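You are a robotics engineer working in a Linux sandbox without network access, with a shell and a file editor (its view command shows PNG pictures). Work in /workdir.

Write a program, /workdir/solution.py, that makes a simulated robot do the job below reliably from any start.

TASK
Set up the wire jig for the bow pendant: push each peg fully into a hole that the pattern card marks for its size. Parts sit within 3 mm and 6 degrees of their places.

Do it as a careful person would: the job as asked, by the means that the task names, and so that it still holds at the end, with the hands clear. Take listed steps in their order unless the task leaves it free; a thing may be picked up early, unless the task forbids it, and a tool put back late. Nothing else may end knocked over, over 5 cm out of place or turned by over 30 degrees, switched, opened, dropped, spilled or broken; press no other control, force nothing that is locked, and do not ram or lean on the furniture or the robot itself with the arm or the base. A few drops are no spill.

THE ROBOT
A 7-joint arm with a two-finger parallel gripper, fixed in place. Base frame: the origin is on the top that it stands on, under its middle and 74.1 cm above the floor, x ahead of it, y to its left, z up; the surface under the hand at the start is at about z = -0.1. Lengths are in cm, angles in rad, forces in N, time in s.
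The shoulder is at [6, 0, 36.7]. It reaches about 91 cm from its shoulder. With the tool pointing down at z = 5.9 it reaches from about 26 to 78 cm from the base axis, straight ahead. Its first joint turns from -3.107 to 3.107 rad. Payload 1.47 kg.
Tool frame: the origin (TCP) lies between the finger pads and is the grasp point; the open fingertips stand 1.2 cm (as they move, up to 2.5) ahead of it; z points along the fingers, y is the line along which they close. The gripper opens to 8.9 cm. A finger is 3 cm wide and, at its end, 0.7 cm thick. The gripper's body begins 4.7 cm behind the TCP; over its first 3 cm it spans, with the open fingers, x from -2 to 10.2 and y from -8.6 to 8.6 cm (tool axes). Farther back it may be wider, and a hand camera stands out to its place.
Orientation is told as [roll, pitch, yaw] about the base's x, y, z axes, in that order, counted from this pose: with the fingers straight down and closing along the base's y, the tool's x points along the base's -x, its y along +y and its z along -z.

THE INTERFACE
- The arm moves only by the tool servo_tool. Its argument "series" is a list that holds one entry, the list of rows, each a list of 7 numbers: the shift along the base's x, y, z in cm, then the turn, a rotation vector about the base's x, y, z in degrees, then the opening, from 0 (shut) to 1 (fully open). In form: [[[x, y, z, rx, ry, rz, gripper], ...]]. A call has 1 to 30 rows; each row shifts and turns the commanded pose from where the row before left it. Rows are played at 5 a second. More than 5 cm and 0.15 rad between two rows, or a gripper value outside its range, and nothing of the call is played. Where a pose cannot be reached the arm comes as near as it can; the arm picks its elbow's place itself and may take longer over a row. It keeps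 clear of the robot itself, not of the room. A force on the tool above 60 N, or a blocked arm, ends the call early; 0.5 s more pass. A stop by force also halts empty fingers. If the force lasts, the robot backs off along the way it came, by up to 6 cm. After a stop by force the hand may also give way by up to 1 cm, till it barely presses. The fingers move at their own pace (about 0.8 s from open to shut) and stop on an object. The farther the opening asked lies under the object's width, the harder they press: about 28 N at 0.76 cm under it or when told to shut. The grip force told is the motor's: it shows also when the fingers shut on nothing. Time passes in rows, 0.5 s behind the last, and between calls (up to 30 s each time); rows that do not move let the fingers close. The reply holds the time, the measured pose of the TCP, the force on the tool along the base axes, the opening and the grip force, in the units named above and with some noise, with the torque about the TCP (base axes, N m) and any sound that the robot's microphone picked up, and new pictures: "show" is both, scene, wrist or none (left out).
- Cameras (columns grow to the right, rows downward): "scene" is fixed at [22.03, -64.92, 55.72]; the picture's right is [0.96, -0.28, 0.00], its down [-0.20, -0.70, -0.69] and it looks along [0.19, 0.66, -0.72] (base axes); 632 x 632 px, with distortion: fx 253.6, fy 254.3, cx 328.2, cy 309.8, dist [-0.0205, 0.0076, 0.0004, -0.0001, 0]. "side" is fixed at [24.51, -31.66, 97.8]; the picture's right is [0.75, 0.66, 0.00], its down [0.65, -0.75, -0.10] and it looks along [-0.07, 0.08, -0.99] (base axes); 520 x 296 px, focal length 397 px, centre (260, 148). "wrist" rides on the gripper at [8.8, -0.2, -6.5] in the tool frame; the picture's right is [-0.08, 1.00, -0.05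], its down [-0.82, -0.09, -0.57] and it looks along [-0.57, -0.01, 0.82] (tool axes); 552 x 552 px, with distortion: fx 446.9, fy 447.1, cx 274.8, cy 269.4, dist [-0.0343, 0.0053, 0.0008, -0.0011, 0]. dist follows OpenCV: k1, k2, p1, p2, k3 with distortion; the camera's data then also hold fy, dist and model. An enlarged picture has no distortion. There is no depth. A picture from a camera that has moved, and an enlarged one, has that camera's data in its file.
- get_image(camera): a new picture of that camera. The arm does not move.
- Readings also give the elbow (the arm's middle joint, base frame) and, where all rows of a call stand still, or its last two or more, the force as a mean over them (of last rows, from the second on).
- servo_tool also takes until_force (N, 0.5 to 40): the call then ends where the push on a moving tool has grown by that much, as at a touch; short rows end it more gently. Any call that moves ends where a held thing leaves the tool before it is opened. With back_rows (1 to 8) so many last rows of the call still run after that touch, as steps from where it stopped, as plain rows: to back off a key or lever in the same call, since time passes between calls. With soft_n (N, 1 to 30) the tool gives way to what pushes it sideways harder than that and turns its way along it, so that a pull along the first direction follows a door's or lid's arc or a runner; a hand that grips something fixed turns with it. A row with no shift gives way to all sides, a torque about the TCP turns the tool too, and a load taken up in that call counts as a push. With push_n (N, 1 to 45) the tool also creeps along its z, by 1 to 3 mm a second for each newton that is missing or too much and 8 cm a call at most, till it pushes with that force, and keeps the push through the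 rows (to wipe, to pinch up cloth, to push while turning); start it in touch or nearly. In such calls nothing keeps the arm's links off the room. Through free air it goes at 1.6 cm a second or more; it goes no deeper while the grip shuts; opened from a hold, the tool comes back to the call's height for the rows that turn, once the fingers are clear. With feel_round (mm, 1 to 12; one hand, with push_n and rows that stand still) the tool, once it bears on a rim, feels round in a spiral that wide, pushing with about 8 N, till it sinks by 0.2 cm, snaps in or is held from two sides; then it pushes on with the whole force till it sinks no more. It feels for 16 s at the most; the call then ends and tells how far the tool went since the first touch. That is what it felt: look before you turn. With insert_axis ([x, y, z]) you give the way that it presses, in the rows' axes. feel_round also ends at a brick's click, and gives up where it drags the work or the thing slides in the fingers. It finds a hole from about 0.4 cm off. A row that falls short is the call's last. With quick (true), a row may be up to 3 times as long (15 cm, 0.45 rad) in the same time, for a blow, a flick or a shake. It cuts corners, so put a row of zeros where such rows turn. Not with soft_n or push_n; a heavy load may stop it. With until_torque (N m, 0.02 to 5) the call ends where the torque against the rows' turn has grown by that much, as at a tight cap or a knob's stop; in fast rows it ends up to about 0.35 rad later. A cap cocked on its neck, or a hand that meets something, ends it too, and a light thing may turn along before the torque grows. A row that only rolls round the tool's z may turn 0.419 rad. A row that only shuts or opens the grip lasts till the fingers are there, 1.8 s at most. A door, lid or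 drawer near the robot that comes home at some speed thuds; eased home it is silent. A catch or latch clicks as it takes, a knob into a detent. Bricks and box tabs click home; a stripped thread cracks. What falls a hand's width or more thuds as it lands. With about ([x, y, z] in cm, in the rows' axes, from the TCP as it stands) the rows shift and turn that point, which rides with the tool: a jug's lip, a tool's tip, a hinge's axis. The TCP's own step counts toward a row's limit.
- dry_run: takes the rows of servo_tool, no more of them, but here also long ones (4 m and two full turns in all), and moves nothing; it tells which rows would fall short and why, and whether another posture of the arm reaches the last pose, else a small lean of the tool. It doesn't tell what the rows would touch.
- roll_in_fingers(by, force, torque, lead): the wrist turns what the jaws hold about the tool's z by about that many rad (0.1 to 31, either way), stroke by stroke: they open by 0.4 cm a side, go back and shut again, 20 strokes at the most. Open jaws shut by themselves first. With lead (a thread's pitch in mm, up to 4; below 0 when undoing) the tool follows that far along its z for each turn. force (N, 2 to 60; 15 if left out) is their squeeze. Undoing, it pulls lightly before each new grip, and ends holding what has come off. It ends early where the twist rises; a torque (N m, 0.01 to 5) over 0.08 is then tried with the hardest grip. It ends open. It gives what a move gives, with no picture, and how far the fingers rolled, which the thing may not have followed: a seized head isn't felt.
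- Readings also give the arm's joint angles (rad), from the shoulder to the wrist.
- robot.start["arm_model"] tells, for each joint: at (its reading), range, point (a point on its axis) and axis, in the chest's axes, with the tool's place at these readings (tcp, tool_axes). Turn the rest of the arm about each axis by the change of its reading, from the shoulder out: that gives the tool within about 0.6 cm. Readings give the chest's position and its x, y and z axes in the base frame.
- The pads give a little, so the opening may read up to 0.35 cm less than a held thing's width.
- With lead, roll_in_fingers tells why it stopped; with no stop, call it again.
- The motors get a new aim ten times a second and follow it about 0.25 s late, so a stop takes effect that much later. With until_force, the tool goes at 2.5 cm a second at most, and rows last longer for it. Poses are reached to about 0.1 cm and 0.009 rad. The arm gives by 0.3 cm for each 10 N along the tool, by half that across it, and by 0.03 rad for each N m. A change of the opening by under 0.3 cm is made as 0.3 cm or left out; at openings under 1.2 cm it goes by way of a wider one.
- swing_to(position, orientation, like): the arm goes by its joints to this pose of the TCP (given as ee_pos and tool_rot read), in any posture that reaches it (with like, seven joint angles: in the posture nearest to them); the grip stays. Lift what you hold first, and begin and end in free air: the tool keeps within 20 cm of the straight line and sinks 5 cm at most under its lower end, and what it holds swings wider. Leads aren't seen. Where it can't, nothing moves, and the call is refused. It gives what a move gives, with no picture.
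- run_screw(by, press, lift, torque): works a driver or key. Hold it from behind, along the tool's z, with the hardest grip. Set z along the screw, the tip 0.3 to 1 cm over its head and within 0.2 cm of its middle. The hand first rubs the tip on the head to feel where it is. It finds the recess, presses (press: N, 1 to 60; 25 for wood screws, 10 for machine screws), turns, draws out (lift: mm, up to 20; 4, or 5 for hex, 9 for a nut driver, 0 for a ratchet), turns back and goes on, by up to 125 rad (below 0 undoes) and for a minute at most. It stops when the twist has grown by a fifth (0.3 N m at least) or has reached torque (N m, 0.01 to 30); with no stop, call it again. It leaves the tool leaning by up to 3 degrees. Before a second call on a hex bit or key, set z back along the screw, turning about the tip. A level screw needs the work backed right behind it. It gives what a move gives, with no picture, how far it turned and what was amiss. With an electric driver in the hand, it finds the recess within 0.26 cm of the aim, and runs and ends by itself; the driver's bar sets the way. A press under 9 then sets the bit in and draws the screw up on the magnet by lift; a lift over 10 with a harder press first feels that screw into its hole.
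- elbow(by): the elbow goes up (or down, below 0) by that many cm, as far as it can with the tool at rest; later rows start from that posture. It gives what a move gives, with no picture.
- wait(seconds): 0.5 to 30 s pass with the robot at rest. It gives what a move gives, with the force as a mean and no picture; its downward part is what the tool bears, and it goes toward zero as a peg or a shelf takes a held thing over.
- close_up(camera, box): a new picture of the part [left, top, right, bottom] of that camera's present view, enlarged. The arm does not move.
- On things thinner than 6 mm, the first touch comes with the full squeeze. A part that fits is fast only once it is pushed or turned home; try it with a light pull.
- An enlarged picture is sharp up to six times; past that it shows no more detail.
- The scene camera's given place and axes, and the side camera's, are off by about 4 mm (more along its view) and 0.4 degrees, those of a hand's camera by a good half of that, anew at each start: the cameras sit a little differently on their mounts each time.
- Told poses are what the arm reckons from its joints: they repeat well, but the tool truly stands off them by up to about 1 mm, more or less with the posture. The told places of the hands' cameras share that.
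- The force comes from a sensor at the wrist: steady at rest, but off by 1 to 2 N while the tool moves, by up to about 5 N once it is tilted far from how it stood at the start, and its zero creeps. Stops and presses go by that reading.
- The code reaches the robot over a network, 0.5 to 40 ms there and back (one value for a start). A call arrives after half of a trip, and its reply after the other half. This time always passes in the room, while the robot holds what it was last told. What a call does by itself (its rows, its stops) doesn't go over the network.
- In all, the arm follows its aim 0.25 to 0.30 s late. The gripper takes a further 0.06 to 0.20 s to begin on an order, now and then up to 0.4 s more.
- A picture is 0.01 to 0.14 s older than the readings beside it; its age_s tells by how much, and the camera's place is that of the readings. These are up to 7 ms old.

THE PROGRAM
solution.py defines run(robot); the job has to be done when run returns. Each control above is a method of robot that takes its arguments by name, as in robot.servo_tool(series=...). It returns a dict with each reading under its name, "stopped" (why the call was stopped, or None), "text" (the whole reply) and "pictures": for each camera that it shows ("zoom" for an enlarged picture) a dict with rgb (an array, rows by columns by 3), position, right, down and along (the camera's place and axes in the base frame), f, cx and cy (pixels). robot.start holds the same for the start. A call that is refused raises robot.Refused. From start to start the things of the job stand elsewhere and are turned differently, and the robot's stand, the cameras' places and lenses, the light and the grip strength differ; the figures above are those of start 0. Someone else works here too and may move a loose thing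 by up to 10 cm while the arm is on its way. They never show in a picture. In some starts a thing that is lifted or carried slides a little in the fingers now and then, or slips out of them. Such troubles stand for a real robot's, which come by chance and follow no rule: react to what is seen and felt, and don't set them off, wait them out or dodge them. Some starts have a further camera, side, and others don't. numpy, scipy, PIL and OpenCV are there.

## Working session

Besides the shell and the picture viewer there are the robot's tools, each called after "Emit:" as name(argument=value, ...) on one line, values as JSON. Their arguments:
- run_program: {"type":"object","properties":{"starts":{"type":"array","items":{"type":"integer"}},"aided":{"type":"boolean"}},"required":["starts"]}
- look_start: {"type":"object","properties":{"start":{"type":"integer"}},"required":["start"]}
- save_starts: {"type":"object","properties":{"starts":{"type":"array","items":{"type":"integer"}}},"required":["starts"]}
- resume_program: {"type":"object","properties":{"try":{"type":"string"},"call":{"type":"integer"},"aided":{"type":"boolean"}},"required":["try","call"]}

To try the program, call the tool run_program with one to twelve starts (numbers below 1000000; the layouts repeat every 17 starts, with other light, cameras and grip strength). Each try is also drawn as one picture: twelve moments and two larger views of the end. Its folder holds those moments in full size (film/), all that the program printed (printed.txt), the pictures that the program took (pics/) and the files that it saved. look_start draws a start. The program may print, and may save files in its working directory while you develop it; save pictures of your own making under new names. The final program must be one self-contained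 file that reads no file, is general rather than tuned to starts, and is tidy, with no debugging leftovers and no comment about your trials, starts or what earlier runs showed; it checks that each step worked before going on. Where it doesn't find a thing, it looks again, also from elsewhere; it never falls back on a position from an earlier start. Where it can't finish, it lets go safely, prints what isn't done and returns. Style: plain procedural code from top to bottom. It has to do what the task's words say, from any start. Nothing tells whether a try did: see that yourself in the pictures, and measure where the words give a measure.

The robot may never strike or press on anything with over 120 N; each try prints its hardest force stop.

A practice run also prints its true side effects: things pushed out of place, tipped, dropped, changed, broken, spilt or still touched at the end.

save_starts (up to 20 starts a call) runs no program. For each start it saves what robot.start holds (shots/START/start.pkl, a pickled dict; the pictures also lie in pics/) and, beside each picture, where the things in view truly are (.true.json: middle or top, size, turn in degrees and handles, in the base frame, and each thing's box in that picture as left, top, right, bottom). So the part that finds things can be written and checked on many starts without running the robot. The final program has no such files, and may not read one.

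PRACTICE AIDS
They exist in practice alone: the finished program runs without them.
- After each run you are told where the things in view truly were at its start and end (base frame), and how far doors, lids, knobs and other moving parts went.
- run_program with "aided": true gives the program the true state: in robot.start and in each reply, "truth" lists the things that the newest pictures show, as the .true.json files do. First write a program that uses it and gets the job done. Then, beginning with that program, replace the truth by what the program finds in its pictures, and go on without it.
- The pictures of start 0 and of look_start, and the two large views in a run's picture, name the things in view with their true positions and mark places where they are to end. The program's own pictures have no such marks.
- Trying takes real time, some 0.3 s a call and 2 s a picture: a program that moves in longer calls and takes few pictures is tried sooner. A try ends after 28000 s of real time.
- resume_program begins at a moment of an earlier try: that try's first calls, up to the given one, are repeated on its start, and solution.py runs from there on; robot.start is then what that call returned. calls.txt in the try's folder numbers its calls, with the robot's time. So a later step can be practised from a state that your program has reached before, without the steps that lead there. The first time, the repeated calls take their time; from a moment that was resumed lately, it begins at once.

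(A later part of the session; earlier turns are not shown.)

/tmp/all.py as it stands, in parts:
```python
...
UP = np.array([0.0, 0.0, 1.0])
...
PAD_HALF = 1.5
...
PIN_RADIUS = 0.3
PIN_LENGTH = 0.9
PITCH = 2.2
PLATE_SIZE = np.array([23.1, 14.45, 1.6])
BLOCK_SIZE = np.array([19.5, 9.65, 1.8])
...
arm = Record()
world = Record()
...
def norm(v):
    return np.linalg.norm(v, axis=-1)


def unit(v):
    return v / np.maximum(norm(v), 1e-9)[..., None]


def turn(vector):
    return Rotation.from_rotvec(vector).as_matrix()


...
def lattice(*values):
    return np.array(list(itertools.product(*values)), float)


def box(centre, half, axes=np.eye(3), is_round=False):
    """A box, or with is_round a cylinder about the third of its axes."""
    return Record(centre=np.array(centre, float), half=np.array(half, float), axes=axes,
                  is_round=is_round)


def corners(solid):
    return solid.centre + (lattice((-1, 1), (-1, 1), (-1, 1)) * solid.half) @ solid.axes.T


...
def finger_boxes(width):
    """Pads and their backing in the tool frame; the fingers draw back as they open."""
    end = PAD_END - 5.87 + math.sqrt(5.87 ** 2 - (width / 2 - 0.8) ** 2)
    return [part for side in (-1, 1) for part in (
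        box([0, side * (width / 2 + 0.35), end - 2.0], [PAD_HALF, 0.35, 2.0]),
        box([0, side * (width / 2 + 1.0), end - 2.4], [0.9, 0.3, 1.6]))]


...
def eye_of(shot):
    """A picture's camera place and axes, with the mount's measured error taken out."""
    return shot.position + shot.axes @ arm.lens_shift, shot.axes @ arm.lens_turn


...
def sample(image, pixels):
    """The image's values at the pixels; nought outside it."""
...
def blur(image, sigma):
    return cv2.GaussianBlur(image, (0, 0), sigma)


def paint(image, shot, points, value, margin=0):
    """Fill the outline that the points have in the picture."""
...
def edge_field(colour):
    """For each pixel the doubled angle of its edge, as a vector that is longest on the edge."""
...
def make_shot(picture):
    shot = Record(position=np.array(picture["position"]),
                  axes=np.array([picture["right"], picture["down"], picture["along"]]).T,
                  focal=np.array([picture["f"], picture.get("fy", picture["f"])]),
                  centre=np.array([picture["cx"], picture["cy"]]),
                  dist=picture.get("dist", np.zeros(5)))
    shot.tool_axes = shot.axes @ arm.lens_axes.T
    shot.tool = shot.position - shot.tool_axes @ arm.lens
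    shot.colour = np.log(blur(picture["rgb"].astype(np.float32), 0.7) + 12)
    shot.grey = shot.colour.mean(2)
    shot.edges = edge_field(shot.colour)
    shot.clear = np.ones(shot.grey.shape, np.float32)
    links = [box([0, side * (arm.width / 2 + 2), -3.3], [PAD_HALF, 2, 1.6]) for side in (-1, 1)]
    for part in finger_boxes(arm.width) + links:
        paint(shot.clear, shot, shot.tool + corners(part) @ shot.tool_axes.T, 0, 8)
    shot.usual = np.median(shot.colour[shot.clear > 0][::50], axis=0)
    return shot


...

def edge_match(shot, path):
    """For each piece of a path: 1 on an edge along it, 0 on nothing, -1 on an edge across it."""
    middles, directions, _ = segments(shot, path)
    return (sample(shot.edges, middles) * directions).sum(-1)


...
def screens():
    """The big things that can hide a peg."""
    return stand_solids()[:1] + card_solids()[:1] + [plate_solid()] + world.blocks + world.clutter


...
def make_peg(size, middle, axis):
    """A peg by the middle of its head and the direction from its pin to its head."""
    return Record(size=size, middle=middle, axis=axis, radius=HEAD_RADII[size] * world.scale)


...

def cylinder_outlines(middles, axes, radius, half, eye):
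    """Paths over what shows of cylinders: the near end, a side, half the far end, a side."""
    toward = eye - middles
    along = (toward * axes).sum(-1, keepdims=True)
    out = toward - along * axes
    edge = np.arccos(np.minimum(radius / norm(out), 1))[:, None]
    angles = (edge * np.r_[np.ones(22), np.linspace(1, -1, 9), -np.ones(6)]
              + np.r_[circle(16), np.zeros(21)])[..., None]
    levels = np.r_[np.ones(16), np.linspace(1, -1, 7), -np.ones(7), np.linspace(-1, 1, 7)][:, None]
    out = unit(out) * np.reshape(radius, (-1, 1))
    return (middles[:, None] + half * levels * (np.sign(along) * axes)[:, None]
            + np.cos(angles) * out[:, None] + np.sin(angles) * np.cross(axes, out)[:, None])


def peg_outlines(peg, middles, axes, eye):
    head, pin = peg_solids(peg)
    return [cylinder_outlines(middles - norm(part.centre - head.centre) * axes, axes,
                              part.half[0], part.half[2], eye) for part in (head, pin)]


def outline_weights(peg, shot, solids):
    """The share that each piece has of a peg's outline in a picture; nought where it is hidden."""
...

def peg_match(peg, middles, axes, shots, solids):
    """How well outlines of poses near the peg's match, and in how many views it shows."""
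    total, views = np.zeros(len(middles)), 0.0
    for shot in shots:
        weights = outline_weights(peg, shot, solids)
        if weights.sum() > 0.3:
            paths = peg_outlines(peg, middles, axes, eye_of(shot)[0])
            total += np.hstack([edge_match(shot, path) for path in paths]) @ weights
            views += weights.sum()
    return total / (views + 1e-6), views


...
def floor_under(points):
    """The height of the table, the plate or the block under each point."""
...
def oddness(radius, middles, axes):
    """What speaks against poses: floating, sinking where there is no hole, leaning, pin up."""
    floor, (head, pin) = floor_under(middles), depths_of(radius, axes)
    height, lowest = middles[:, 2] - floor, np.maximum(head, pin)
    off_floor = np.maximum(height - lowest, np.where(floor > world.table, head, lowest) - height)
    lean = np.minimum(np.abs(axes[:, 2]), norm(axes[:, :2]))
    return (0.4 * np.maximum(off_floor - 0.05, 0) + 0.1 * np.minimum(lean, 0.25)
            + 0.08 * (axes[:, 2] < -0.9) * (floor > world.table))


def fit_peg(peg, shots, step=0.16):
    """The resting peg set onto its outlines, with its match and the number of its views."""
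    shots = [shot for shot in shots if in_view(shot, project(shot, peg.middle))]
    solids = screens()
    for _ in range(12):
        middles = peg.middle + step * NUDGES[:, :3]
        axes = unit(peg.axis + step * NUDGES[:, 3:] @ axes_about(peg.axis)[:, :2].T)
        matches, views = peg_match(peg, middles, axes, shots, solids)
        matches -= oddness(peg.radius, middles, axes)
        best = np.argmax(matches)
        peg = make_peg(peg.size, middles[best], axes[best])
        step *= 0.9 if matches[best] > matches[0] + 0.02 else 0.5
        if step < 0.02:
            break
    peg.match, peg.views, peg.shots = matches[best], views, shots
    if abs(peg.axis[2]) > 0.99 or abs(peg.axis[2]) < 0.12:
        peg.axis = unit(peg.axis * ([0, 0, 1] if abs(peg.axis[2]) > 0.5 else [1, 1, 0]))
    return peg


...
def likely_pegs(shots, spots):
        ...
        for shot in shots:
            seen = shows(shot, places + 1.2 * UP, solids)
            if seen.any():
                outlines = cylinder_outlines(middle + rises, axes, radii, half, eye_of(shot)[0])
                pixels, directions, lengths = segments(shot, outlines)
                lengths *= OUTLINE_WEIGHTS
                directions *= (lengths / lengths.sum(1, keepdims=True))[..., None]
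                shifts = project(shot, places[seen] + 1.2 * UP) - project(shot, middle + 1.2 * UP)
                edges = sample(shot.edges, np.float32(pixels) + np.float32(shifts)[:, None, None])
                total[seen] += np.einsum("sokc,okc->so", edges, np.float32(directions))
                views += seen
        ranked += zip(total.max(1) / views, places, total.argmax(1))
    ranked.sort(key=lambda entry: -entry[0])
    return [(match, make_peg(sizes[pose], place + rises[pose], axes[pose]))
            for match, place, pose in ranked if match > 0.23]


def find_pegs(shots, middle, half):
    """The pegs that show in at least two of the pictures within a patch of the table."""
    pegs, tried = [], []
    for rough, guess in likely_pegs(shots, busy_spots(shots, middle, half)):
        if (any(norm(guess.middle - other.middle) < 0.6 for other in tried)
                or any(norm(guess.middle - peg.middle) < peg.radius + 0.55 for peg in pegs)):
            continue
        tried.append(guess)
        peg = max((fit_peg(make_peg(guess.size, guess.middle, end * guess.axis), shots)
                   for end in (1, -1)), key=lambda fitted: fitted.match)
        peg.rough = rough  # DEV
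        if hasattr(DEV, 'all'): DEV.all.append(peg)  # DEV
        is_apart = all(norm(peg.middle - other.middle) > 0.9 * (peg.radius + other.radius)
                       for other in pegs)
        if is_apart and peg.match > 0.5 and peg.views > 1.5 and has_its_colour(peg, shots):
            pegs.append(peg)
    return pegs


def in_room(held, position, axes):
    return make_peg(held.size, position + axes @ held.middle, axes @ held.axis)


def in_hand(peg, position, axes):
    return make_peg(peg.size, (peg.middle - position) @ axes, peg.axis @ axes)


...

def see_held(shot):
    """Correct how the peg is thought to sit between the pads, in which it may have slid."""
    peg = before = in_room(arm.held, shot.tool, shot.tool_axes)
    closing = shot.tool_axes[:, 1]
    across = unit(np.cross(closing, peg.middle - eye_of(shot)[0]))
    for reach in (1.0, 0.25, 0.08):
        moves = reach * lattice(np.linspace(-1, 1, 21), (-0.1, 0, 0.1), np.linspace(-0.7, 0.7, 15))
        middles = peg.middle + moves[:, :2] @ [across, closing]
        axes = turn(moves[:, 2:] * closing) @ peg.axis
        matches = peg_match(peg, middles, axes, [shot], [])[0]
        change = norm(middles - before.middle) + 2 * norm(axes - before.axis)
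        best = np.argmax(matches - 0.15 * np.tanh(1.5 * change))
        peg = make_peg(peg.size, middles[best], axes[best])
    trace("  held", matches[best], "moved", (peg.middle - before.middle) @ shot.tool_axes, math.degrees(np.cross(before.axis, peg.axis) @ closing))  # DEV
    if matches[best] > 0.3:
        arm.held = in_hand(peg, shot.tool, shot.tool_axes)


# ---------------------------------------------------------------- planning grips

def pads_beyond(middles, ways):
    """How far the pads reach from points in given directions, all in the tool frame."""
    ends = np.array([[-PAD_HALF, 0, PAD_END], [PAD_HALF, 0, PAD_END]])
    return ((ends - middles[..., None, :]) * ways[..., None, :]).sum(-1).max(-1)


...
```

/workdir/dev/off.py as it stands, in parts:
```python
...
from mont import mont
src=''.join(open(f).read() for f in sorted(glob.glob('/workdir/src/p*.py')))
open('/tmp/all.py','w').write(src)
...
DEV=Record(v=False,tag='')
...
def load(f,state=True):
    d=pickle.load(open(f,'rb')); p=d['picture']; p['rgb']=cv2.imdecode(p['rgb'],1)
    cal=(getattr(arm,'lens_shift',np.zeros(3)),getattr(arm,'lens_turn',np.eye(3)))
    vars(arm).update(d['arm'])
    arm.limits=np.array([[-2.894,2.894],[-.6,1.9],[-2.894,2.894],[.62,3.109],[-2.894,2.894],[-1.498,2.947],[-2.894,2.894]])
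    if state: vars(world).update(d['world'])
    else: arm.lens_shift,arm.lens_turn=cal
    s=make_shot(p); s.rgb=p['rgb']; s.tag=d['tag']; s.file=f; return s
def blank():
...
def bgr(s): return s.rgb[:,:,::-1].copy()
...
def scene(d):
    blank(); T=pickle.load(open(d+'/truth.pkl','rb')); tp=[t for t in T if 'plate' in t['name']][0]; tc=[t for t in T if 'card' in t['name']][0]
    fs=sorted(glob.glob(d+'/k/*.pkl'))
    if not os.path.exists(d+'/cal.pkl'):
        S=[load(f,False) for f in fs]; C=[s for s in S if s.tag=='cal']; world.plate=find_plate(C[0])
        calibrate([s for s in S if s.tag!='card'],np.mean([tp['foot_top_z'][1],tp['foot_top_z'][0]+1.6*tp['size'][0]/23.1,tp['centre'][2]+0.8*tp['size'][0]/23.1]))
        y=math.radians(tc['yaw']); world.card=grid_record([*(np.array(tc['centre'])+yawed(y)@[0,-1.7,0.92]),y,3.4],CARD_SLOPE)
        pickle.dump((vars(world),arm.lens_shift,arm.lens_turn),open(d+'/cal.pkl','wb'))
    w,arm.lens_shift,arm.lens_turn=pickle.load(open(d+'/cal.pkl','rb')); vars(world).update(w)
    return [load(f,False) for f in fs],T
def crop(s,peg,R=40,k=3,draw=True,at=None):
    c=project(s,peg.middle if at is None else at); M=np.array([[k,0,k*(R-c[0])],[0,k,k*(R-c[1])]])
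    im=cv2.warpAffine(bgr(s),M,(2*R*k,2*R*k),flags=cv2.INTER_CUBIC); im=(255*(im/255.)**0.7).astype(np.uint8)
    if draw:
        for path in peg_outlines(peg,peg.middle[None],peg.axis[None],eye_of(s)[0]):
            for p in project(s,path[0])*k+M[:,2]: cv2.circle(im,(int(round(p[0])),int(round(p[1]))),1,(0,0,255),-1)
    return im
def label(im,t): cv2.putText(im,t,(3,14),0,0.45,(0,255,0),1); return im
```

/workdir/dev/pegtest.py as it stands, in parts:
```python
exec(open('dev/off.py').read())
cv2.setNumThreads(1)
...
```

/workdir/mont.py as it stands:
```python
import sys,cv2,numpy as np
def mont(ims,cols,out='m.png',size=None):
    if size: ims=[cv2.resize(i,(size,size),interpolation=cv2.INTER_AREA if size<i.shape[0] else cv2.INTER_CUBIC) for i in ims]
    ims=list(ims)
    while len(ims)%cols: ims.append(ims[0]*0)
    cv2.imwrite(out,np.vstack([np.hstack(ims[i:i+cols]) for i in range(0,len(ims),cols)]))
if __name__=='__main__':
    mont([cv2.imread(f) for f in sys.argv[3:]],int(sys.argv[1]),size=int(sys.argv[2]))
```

View /workdir/m.png

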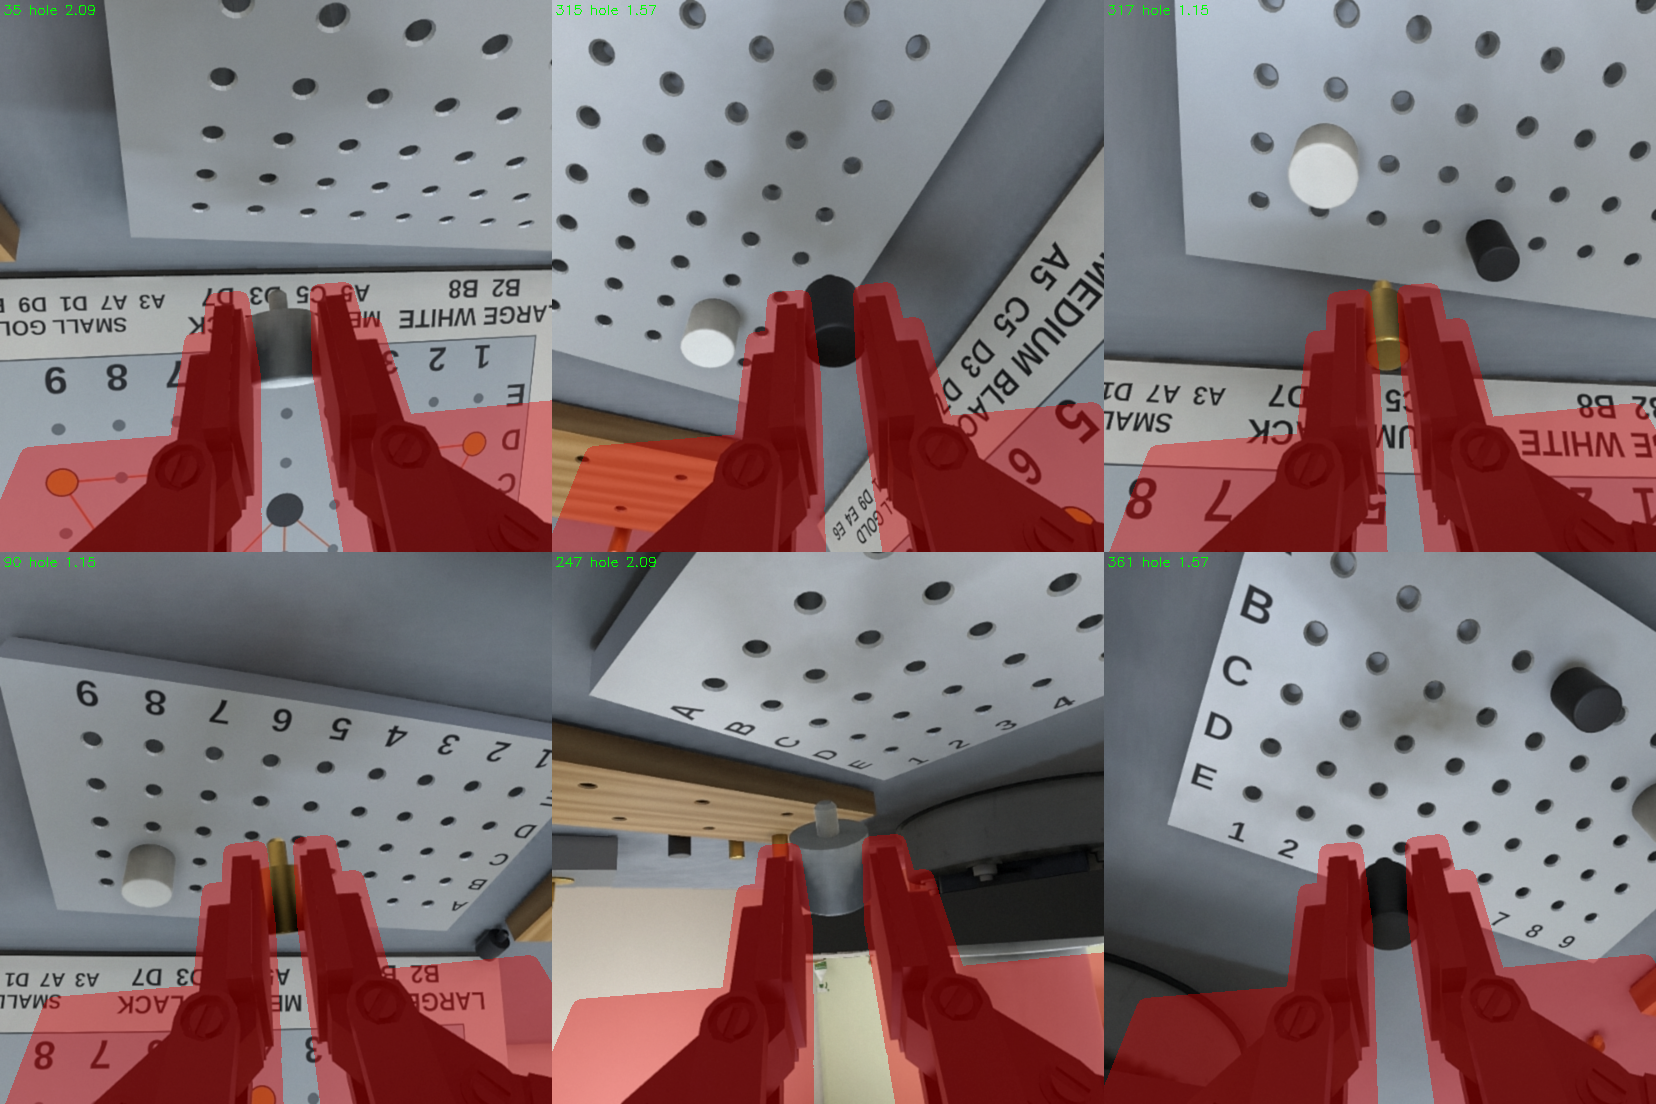

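```bash
cd /workdir; export OMP_NUM_THREADS=1 OPENBLAS_NUM_THREADS=1; cat dev/pegtest.py; cat > dev/closetest.py <<'E'
exec(open('dev/off.py').read())
def groups(d,tag):
    G=[];last=-5
    for f in sorted(glob.glob(d+'/k/*.pkl')):
        n=int(f[-7:-4]); x=pickle.load(open(f,'rb'))
        if x['tag']==tag:
            if n!=last+1 or (tag=='close' and len(G[-1])==3): G.append([])
            G[-1].append((f,x['truth'])); last=n
    return G
def report(pegs,T,name):
    out=[]
    for p in pegs:
        c=p.middle-0.45*world.scale*p.axis; t=min(T,key=lambda t:norm(c-t['centre'])); e=norm(c-t['centre']); tilt=math.degrees(math.acos(np.clip(p.axis[2],-1,1)))
        bad=e>0.22 or abs(tilt-t['tilt'])>8 or t['name'][0]!='sml'[p.size]
        out.append(f"{'BAD ' if bad else ''}{'sml'[p.size]} m{p.match:.2f} v{p.views:.1f} e{e:.2f} t{tilt:.0f}/{t['tilt']}")
    print(name,' | '.join(out))
if __name__=='__main__':
  t0=time.time()
  for d in sys.argv[1:]:
    for g in groups(d,'close'):
        S=[load(f) for f,_ in g]; T=[t for _,tr in g for t in tr if t['name'].endswith(' peg')]
        spot=world.loose[-1].middle
        report(find_pegs(S,spot,(4.5,4.5)),T,g[0][0][-7:-4]+f' {len(S)}')
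  print(time.time()-t0)
E
python3 dev/closetest.py runs/009_start0
```

```text
exec(open('dev/off.py').read())
cv2.setNumThreads(1)
from multiprocessing import Pool
def one(d):
    S,T=scene(d); S=[s for s in S if s.tag in('survey','cal')]
    world.blocks,world.clutter=pickle.load(open(d+'/boxes.pkl','rb')); DEV.all=[]
    if not world.clutter:
        world.clutter=find_boxes(S,ANVIL_SIZES,stand_solids()+card_solids()[:2]+[plate_solid()]+world.blocks); print(len(world.clutter)); pickle.dump((world.blocks,world.clutter),open(d+'/boxes.pkl','wb'))
    t0=time.time(); P=find_pegs(S,world.plate.middle,(56,26)); o=[f'== {d} {len(P)} tried {len(DEV.all)} {time.time()-t0:.0f}s']
    pickle.dump(P,open(d+'/pegs.pkl','wb'))
    T=[t for t in T if t['name'].endswith(' peg')]; used=[]; R=[]
    for t in T:
        p=min(P,key=lambda p:norm(p.middle-t['centre'])); e=p.middle-0.45*world.scale*p.axis-t['centre']; tl=math.degrees(math.acos(p.axis[2]))
        if norm(e)<1.5: used.append(id(p)); R.append((p.rough,p.match,norm(e[:2]),abs(e[2]),abs(tl-t['tilt'])))
        if norm(e)>0.25 or SIZE_NAMES[p.size]!=t['name'][:-4] or abs(tl-t['tilt'])>7: o.append(f"  BAD {t['name']} {t['centre']} t{t['tilt']} got {p.size} e{e} t{tl:.0f} r{p.rough:.2f} m{p.match:.2f} v{p.views:.1f}")
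    for p in P:
        if id(p) not in used: o.append(f"  FALSE {p.size} {p.middle} {p.axis} r{p.rough:.2f} m{p.match:.2f} v{p.views:.1f}")
    o[0]+=f' min {np.min(R,0)[:2]} max {np.max(R,0)[2:]} other {max([p.match for p in DEV.all if min(norm(p.middle-t["centre"]) for t in T)>2.2 and p.views>1.5 and has_its_colour(p,S)]+[0]):.2f}'
    return '\n'.join(o)
D=[d for d in sorted(glob.glob('runs/00[56]*')) if os.path.exists(d+'/truth.pkl')]
if sys.argv[1:]: D=[d for d in D if d.split('start')[1] in sys.argv[1:]]
with Pool(2) as p:
    for r in p.imap(one,D): print(r)
053 3 BAD s m0.55 v3.0 e0.45 t111/90
057 3 BAD s m0.57 v3.0 e0.32 t65/90
086 3 BAD s m0.67 v3.0 e0.52 t56/90
109 3 s m0.69 v3.0 e0.08 t90/90
113 3 s m0.70 v3.0 e0.10 t90/90
117 3 s m0.70 v3.0 e0.07 t90/90
121 3 BAD s m0.54 v3.0 e0.33 t104/90
125 3 BAD s m0.52 v3.0 e0.75 t129/90
129 3 s m0.72 v3.0 e0.10 t90/90
148 3 m m0.68 v3.0 e0.03 t0/0 | s m0.76 v3.0 e0.09 t0/0
177 3 s m0.76 v2.8 e0.10 t0/0 | m m0.62 v3.0 e0.05 t0/0
181 3 
210 3 l m0.80 v3.0 e0.05 t90/91
214 3 
243 3 BAD l m0.55 v3.0 e0.22 t56/91 | BAD m m0.54 v1.6 e1.08 t0/90
250 3 l m0.81 v3.0 e0.07 t45/45
254 3 l m0.83 v3.0 e0.07 t45/45
258 3 l m0.90 v3.0 e0.09 t0/0
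278 3 m m0.77 v3.0 e0.08 t90/90
282 3 m m0.79 v3.0 e0.09 t0/0 | s m0.74 v3.0 e0.09 t90/90
311 3 s m0.78 v3.0 e0.08 t0/0 | m m0.72 v3.0 e0.02 t0/0
320 3 s m0.74 v3.0 e0.09 t0/0
327 3 BAD s m0.64 v3.0 e0.24 t99/90
331 3 BAD s m0.65 v3.0 e0.20 t71/90
363 3 BAD s m0.65 v2.0 e0.89 t180/0 | BAD s m0.84 v3.0 e0.29 t170/0
367 3 BAD s m0.51 v3.0 e0.37 t67/90
390 3 s m0.77 v3.0 e0.09 t0/0
393 3 l m0.91 v3.0 e0.08 t0/0
11.400312900543213
```

```bash
cd /workdir; export OMP_NUM_THREADS=1 OPENBLAS_NUM_THREADS=1; cat > t.py <<'E'
__name__='x'
exec(open('dev/closetest.py').read())
ims=[]
for n in (86,181,243,363,367):
    S=[load(f'runs/009_start0/k/{k:03d}.pkl') for k in range(n,n+3)]
    spot=world.loose[-1].middle
    P=find_pegs(S,spot,(4.5,4.5))
    p=min(P,key=lambda p:norm(p.middle-spot)) if P else world.loose[-1]
    for s in S: ims.append(label(crop(s,p,R=60,k=2,draw=bool(P)),str(n)))
for n in (35,317,361):
    s=load(f'runs/009_start0/k/{n:03d}.pkl'); ims.append(crop(s,in_room(arm.held,s.tool,s.tool_axes),R=60,k=2,draw=False))
mont(ims,6)
E
python3 t.py
```

```text
(no output)
```

View /workdir/m.png

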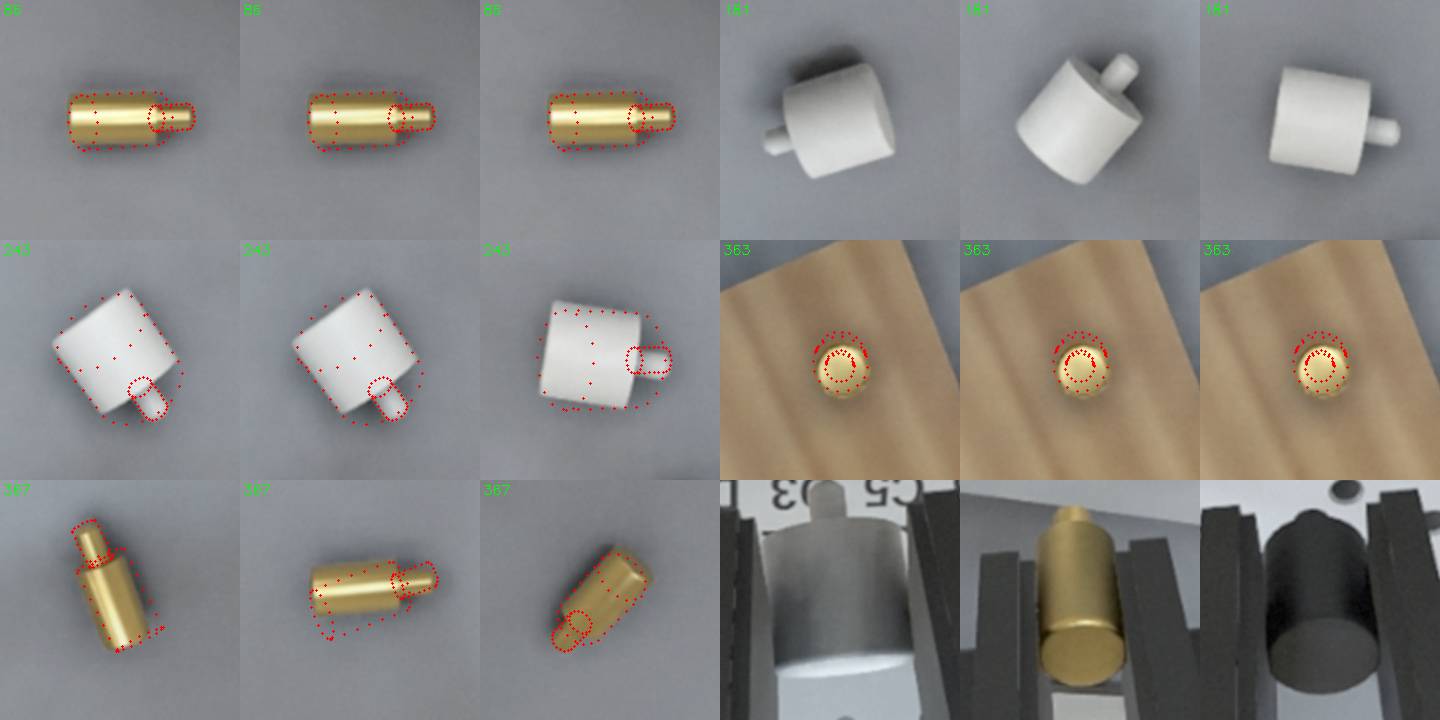

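```bash
cd /workdir; export OMP_NUM_THREADS=1 OPENBLAS_NUM_THREADS=1; git init -q . 2>/dev/null; printf 'runs\nshots\npics\n*.png\nstart0\n' > .gitignore; git add -A >/dev/null 2>&1; git commit -qm "before fixes" >/dev/null 2>&1; cat > ed.py <<'E'
import glob,re
def rep(old,new):
    hits=[f for f in glob.glob('/workdir/src/p*.py') if old in open(f).read()]
    assert len(hits)==1,(hits,old)
    s=open(hits[0]).read(); assert s.count(old)==1,(s.count(old),old)
    open(hits[0],'w').write(s.replace(old,new))
def fn(name,new):
    """replace a whole top-level function"""
    pat=re.compile(r'^def '+name+r'\(.*?(?=^\S|\Z)',re.S|re.M)
    hits=[f for f in glob.glob('/workdir/src/p*.py') if re.search(r'^def '+name+r'\(',open(f).read(),re.M)]
    assert len(hits)==1,(hits,name)
    s=open(hits[0]).read(); i=re.search(r'^def '+name+r'\(',s,re.M).start()
    m=re.search(r'^\S',s[i+4:][s[i+4:].index('\n'):],re.M)
    j=len(s) if m is None else i+4+s[i+4:].index('\n')+m.start()
    body=new.strip('\n')+('\n' if m is None else '\n\n\n') if new.strip() else ''
    s=s[:i]+body+s[j:]
    open(hits[0],'w').write(s.rstrip('\n')+'\n')
E
cat > t.py <<'E'
from ed import *
rep('''def edge_match(shot, path):''','''def edge_match(shot, path, roughly=False):''')
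rep('''    return (sample(shot.edges, middles) * directions).sum(-1)''','''    return (sample(shot.wide_edges if roughly else shot.edges, middles) * directions).sum(-1)''')
rep('''    shot.edges = edge_field(shot.colour)
''','''    shot.edges = edge_field(shot.colour)
    shot.wide_edges = WIDE(shot)
''')
rep('''def cylinder_outlines(middles, axes, radius, half, eye):
    """Paths over what shows of cylinders: the near end, a side, half the far end, a side."""''','''def cylinder_outlines(middles, axes, radius, half, eye, taper=1.0):
    """Paths over what shows of cylinders: the near end, a side, half the far end, a side."""''')
rep('''    out = unit(out) * np.reshape(radius, (-1, 1))
    return (middles[:, None] + half * levels * (np.sign(along) * axes)[:, None]
            + np.cos(angles) * out[:, None] + np.sin(angles) * np.cross(axes, out)[:, None])''','''    levels, out = levels * np.sign(along)[:, None], unit(out) * np.reshape(radius, (-1, 1))
    spokes = np.cos(angles) * out[:, None] + np.sin(angles) * np.cross(axes, out)[:, None]
    return middles[:, None] + half * levels * axes[:, None] + np.where(levels > -1, 1, taper) * spokes''')
rep('''    return [cylinder_outlines(middles - norm(part.centre - head.centre) * axes, axes,
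                              part.half[0], part.half[2], eye) for part in (head, pin)]''','''    return [cylinder_outlines(middles - norm(part.centre - head.centre) * axes, axes, *part.half[1:],
                              eye, taper) for part, taper in ((head, 1.0), (pin, PIN_TAPER))]''')
rep('''PIN_LENGTH = 0.9
''','''PIN_LENGTH = 0.9
PIN_TAPER = 0.66  # what the chamfer leaves of the pin's radius at its tip
''')
rep('''def peg_match(peg, middles, axes, shots, solids):''','''def peg_match(peg, middles, axes, shots, solids, roughly=False):''')
rep('''np.hstack([edge_match(shot, path) for path in paths]) @ weights''','''np.hstack([edge_match(shot, path, roughly) for path in paths]) @ weights''')
rep('''        matches, views = peg_match(peg, middles, axes, shots, solids)
        matches -= oddness''','''        matches, views = peg_match(peg, middles, axes, shots, solids, roughly=step > 0.09)
        matches -= oddness''')
rep('''def fit_peg(peg, shots, step=0.16):''','''def fit_peg(peg, shots, step=0.2):''')
rep('''    for _ in range(12):
        middles = peg.middle + step''','''    while step > 0.02:
        middles = peg.middle + step''')
rep('''        step *= 0.9 if matches[best] > matches[0] + 0.02 else 0.5
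        if step < 0.02:
            break
''','''        step *= 0.85 if matches[best] > matches[0] + 0.015 else 0.55
''')
rep('''edges = sample(shot.edges, np.float32(pixels)''','''edges = sample(shot.wide_edges, np.float32(pixels)''')
rep('''+ 0.08 * (axes[:, 2] < -0.9) * (floor > world.table))''','''+ 0.2 * (axes[:, 2] < -0.7) * (floor > world.table))''')
rep('''def find_pegs(shots, middle, half):''','''def best_pose(guess, shots):
    """Fit a guess either way round and, if it's at all like a peg, also lying and standing."""
    def fitted(middle, axis):
        return [fit_peg(make_peg(guess.size, middle, end * axis), shots) for end in (1, -1)]

    pegs = fitted(guess.middle, guess.axis)
    peg = max(pegs, key=lambda other: other.match)
    if peg.match > 0.3 and abs(peg.axis[2]) < 1:
        lying = np.r_[peg.middle[:2], floor_under(peg.middle[None]) + peg.radius]
        pegs += fitted(lying, unit(peg.axis * [1, 1, 0])) + fitted(peg.middle, UP)
    return max(pegs, key=lambda other: other.match)


def find_pegs(shots, middle, half):''')
rep('''        peg = max((fit_peg(make_peg(guess.size, guess.middle, end * guess.axis), shots)
                   for end in (1, -1)), key=lambda fitted: fitted.match)
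''','''        peg = best_pose(guess, shots)
''')
E
python3 t.py; cat >> dev/off.py <<'E'
WIDE=eval(os.environ.get('W','lambda s:1.5*blur(s.edges,1.5)'))
E
for w in "lambda s:1.4*blur(s.edges,1.5)" "lambda s:0.5*(s.edges+edge_field(blur(s.colour,1.5)))"; do W="$w" python3 dev/closetest.py runs/009_start0 | grep -E "BAD|3 $|^[0-9]*\.[0-9]"; done
```

```text
086 3 BAD s m0.67 v3.0 e0.20 t69/90
243 3 l m0.88 v3.0 e0.08 t90/91 | BAD m m0.52 v1.6 e0.97 t153/90
363 3 BAD s m0.70 v3.0 e0.23 t0/0 | BAD s m0.85 v3.0 e0.30 t168/0
39.827269315719604
086 3 BAD s m0.66 v3.0 e0.26 t67/90
243 3 l m0.89 v3.0 e0.06 t90/91 | BAD m m0.53 v1.5 e0.98 t153/90
363 3 BAD s m0.61 v3.0 e0.26 t0/0 | BAD s m0.84 v3.0 e0.31 t169/0 | BAD s m0.56 v3.0 e2.08 t90/0
28.703688144683838
```

```bash
cd /workdir; export OMP_NUM_THREADS=1 OPENBLAS_NUM_THREADS=1; W="lambda s:1.4*blur(s.edges,1.3)" python3 dev/pegtest.py
```

```text
== runs/005_start1 12 tried 77 40s min [0.47 0.63] max [0.16 0.1  0.  ] other 0.39
== runs/006_start0 12 tried 96 45s min [0.28 0.65] max [0.09 0.05 1.  ] other 0.42
== runs/006_start10 12 tried 117 85s min [0.6  0.67] max [0.14 0.13 0.  ] other 0.48
== runs/006_start11 12 tried 68 28s min [0.54 0.68] max [0.09 0.12 1.69] other 0.41
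== runs/006_start12 12 tried 39 19s min [0.37 0.6 ] max [0.13 0.08 1.  ] other 0.38
== runs/006_start2 14 tried 112 54s min [0.41 0.6 ] max [0.16 0.1  0.01] other 0.63
  FALSE 0 [16.06 -0.72  2.85] [-0.55 -0.3   0.78] r0.35 m0.51 v2.0
  FALSE 2 [41.91 -1.54  0.97] [-0.03  1.   -0.  ] r0.27 m0.63 v2.2
== runs/006_start3 11 tried 72 31s min [0.41 0.62] max [0.19 0.07 0.  ] other 0.45
  BAD medium peg [23.4, -60.7, 0.7] t0 got 2 e[-3.43 20.4   0.04] t0 r0.63 m0.75 v4.8
== runs/006_start4 12 tried 126 73s min [0.52 0.67] max [0.1  0.07 1.  ] other 0.49
== runs/006_start5 12 tried 27 15s min [0.42 0.64] max [0.11 0.13 1.  ] other 0.32
== runs/006_start6 12 tried 49 26s min [0.47 0.65] max [0.09 0.1  1.  ] other 0.32
== runs/006_start7 12 tried 65 29s min [0.53 0.65] max [0.1  0.06 0.  ] other 0.38
== runs/006_start8 12 tried 50 23s min [0.46 0.64] max [0.09 0.07 0.  ] other 0.39
== runs/006_start9 12 tried 66 30s min [0.48 0.59] max [0.23 0.09 0.  ] other 0.49
```

```bash
cd /workdir; export OMP_NUM_THREADS=1 OPENBLAS_NUM_THREADS=1; cat > t.py <<'E'
exec(open('dev/off.py').read())
d='runs/006_start2'
S,T=scene(d); world.blocks,world.clutter=pickle.load(open(d+'/boxes.pkl','rb'))
P=pickle.load(open(d+'/pegs.pkl','rb')); ims=[]
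for p in P:
    if norm(p.middle-[16.06,-.72,2.85])<.2 or norm(p.middle-[41.9,-1.54,.97])<.2:
        for s in p.shots:
            w=outline_weights(p,s,screens()).sum()
            if w>.3: ims.append(label(crop(s,p),f'{w:.1f} {peg_match(p,p.middle[None],p.axis[None],[s],screens())[0][0]:.2f}'))
mont(ims,6)
E
python3 t.py
```

```text
(no output)
```

View /workdir/m.png

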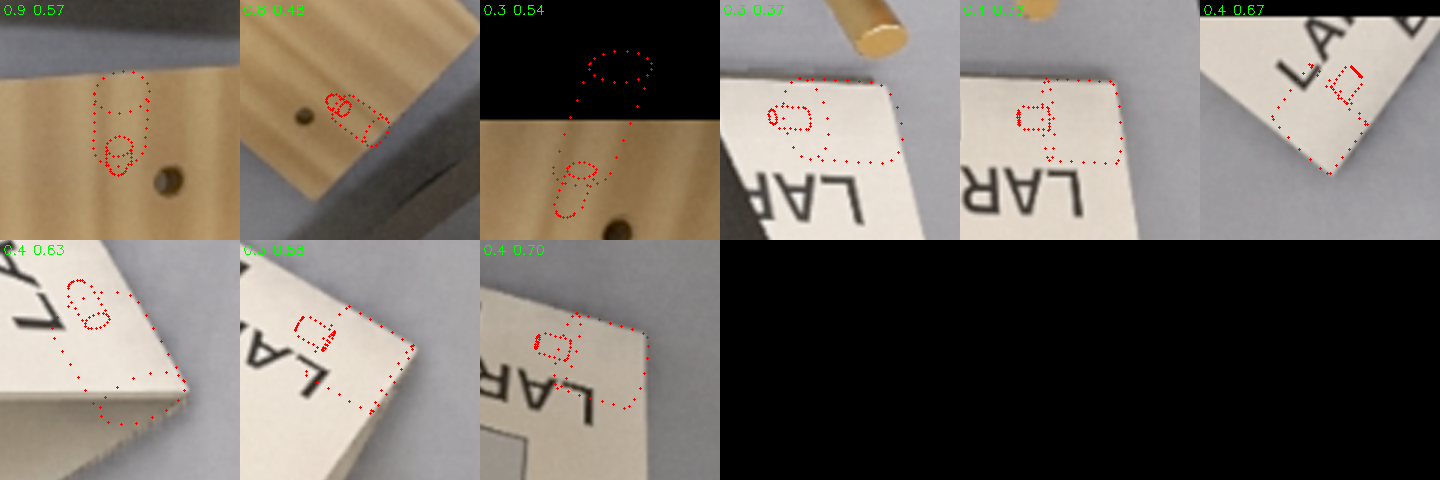

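```bash
cd /workdir; export OMP_NUM_THREADS=1 OPENBLAS_NUM_THREADS=1; sed -i '/^WIDE=/d' dev/off.py; cat > t.py <<'E'
from ed import *
rep('WIDE(shot)','1.4 * blur(shot.edges, 1.3)')
rep('if weights.sum() > 0.3:','if weights.sum() > 0.45:')
rep('''    links = [box([0, side * (arm.width / 2 + 2), -3.3], [PAD_HALF, 2, 1.6]) for side in (-1, 1)]
    for part in finger_boxes(arm.width) + links:
        paint(shot.clear, shot, shot.tool + corners(part) @ shot.tool_axes.T, 0, 8)
''','''    parts = [corners(part) for part in finger_boxes(arm.width)]
    link = np.array([[x, arm.width / 2 + y, parts[0][:, 2].max() + z] for x in (-1.3, 1.3)
                     for y, z in ((0.3, -3.0), (1.5, -3.0), (3.9, -6.5), (0.3, -6.5))])
    for points in parts + [link, link * [1, -1, 1]]:
        paint(shot.clear, shot, shot.tool + points @ shot.tool_axes.T, 0, 5)
''')
fn('see_held','''
def see_held(shot):
    """Correct how the peg is thought to sit between the pads, in which it may have slid."""
    shot = Record(**{**vars(shot), "clear": np.ones_like(shot.clear)})
    before, closing = in_room(arm.held, shot.tool, shot.tool_axes), shot.tool_axes[:, 1]
    sight = unit(before.middle - eye_of(shot)[0])
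    ways = np.array([unit(np.cross(closing, sight)), closing, sight])

    def refined(peg, spans, roughly):
        moves = spans * lattice(*(np.linspace(-1, 1, count) for count in (17, 5, 3, 15)))
        moves = np.unique(moves, axis=0)
        middles, axes = peg.middle + moves[:, :3] @ ways, turn(moves[:, 3:] * closing) @ peg.axis
        matches = peg_match(peg, middles, axes, [shot], [], roughly)[0]
        best = np.argmax(matches - 0.1 * norm(middles - before.middle))
        return matches[best], make_peg(peg.size, middles[best], axes[best])

    match, peg = refined(before, [0.12, 0.08, 0, 0], False)
    slid = refined(before, [1.0, 0.08, 0.5, 0.8], True)[1]
    slid_match, slid = refined(slid, [0.12, 0.04, 0.15, 0.12], False)
    trace("  held", match, (peg.middle - before.middle) @ ways.T, slid_match, (slid.middle - before.middle) @ ways.T, math.degrees(np.cross(before.axis, slid.axis) @ closing), true_near(peg), true_near(slid))  # DEV
    if slid_match > match + 0.08:
        match, peg = slid_match, slid
    if match > 0.35:
        arm.held = in_hand(peg, shot.tool, shot.tool_axes)
''')
E
python3 t.py; cat >> dev/off.py <<'E'
def true_near(peg):
    T = [t for t in DEV.truth if t['name'].endswith(' peg')]
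    if not T: return ''
    c = peg.middle - 0.45 * world.scale * peg.axis
    t = min(T, key=lambda t: norm(c - t['centre']))
    return f"err {c - t['centre']} tilt {math.degrees(math.acos(np.clip(peg.axis[2], -1, 1))):.0f}/{t['tilt']}"
def trace(*a):
    if DEV.v: print(*[round(float(x), 2) if isinstance(x, (float, np.floating)) else x for x in a])
E
sed -i "s/    s=make_shot(p); s.rgb/    DEV.truth=d.get('truth',[]); s=make_shot(p); s.rgb/" dev/off.py
cat > t.py <<'E'
exec(open('dev/off.py').read())
ims=[]; DEV.v=True
for n in (35,90,91,247,248,315,317,318,324,326,361,362,387):
    s=load(f'runs/009_start0/k/{n:03d}.pkl'); print(n,s.tag,end=''); see_held(s)
for n in (20,34,317,135):
    s=load(f'runs/009_start0/k/{n:03d}.pkl')
    im=bgr(s); im[s.clear<0.5]=(im[s.clear<0.5]*0.6+np.array([0,0,90])).astype(np.uint8)
    ims.append(label(im[250:],f'{n} {s.tag} {arm.width}'))
mont(ims,2)
E
time python3 t.py | sed 's/  */ /g'
```

```text
35 hole held 0.59 [ 0.01 -0.08 0. ] 0.69 [ 0.11 -0.06 0.5 ] 7.51 err [-0.06 -0.13 -0.01] tilt 0/2 err [ 0.34 0. -0.2 ] tilt 7/2
90 hole held 0.53 [ 0. -0.08 0. ] 0.61 [-0.03 -0.1 0.15] 9.45 err [-0.41 -0.18 0.23] tilt 0/31 err [-0.34 -0.18 0.18] tilt 9/31
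91 touch held 0.54 [-0.01 -0.08 0. ] 0.63 [-0.2 -0.04 0.15] 31.26 err [-0.36 -0.17 0.12] tilt 0/36 err [-0.38 -0.13 0.26] tilt 33/36
247 hole held 0.34 [ 0.02 -0. -0. ] 0.69 [ 0.24 -0.04 0.65] 33.96 err [ 0.16 -0.19 0.19] tilt 0/36 err [-0.06 0.09 -0.04] tilt 36/36
248 touch held 0.42 [-0.03 0.04 -0. ] 0.48 [-0. -0.02 0.15] 37.05 err [ 0.14 -0.16 0.12] tilt 0/43 err [ 0.29 -0.22 0.16] tilt 40/43
315 hole held 0.61 [ 0. -0.04 0. ] 0.71 [ 0. -0.02 0.35] 0.0 err [-0. -0.06 -0.07] tilt 0/0 err [ 0.13 -0.25 -0.33] tilt 0/0
317 hole held 0.58 [-0.07 -0.04 0. ] 0.6 [ 0. -0.06 0.35] -0.98 err [ 0.09 -0.08 0.06] tilt 0/0 err [ 0.28 -0.05 -0.25] tilt 1/0
318 touch held 0.52 [-0.02 -0.04 0. ] 0.63 [-0.01 -0.06 0.35] -2.95 err [-0.05 -0.01 0.05] tilt 0/0 err [ 0.2 0.04 -0.21] tilt 3/0
324 hole held 0.59 [-0.01 -0. -0. ] 0.65 [-0.02 0.02 0.15] 1.96 err [-0.05 -0.02 -0.02] tilt 0/0 err [-0.12 0.06 -0.12] tilt 2/0
326 touch held 0.52 [ 0.12 -0.08 0. ] 0.64 [ 0.11 -0.02 -0.15] -12.66 err [ 0.3 -0.32 0.34] tilt 0/6 err [ 0.26 -0.36 0.45] tilt 12/6
361 hole held 0.57 [0. 0. 0.] 0.69 [-0.04 -0.02 0.15] 0.0 err [ 0.04 0.01 -0.1 ] tilt 0/0 err [-0.09 -0.04 -0.18] tilt 0/0
362 touch held 0.55 [0. 0. 0.] 0.72 [-0.03 -0. 0.5 ] 8.48 err [ 0.07 -0.08 -0.06] tilt 0/6 err [-0.17 -0.22 -0.43] tilt 9/6
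387 hole held 0.55 [ 0.04 -0.04 0. ] 0.58 [ 0.06 -0.04 -0.15] 0.0 err [-0.1 -0.09 -0.08] tilt 0/3 err [-0.16 0.01 0.02] tilt 0/3
real	0m2.050s
user	0m1.973s
sys	0m0.100s
```

View /workdir/m.png

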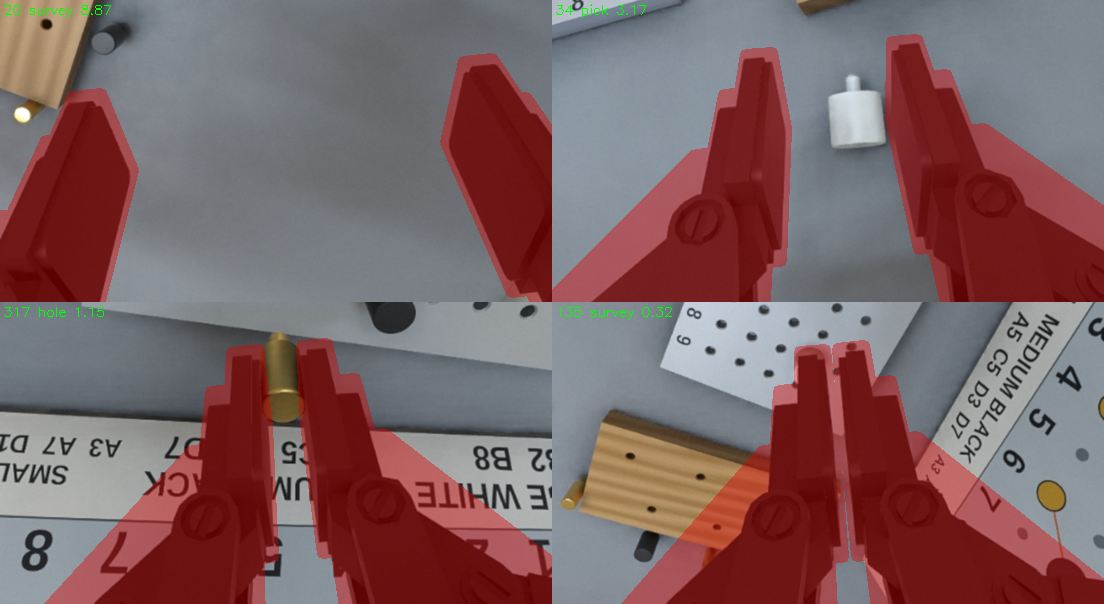

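```bash
cd /workdir; export OMP_NUM_THREADS=1 OPENBLAS_NUM_THREADS=1; cat > t.py <<'E'
exec(open('dev/off.py').read())
ims=[]
for n in (35,247,315,317,324,387):
    s=load(f'runs/009_start0/k/{n:03d}.pkl'); b=arm.held; see_held(s)
    p=in_room(arm.held,s.tool,s.tool_axes); q=in_room(b,s.tool,s.tool_axes)
    sight=unit(q.middle-eye_of(s)[0])
    if n!=247: p.middle=p.middle-sight*((p.middle-q.middle)@sight); p.axis=q.axis
    ims.append(crop(s,p,R=62,k=4))
mont(ims,3)
E
python3 t.py
```

```text
(no output)
```

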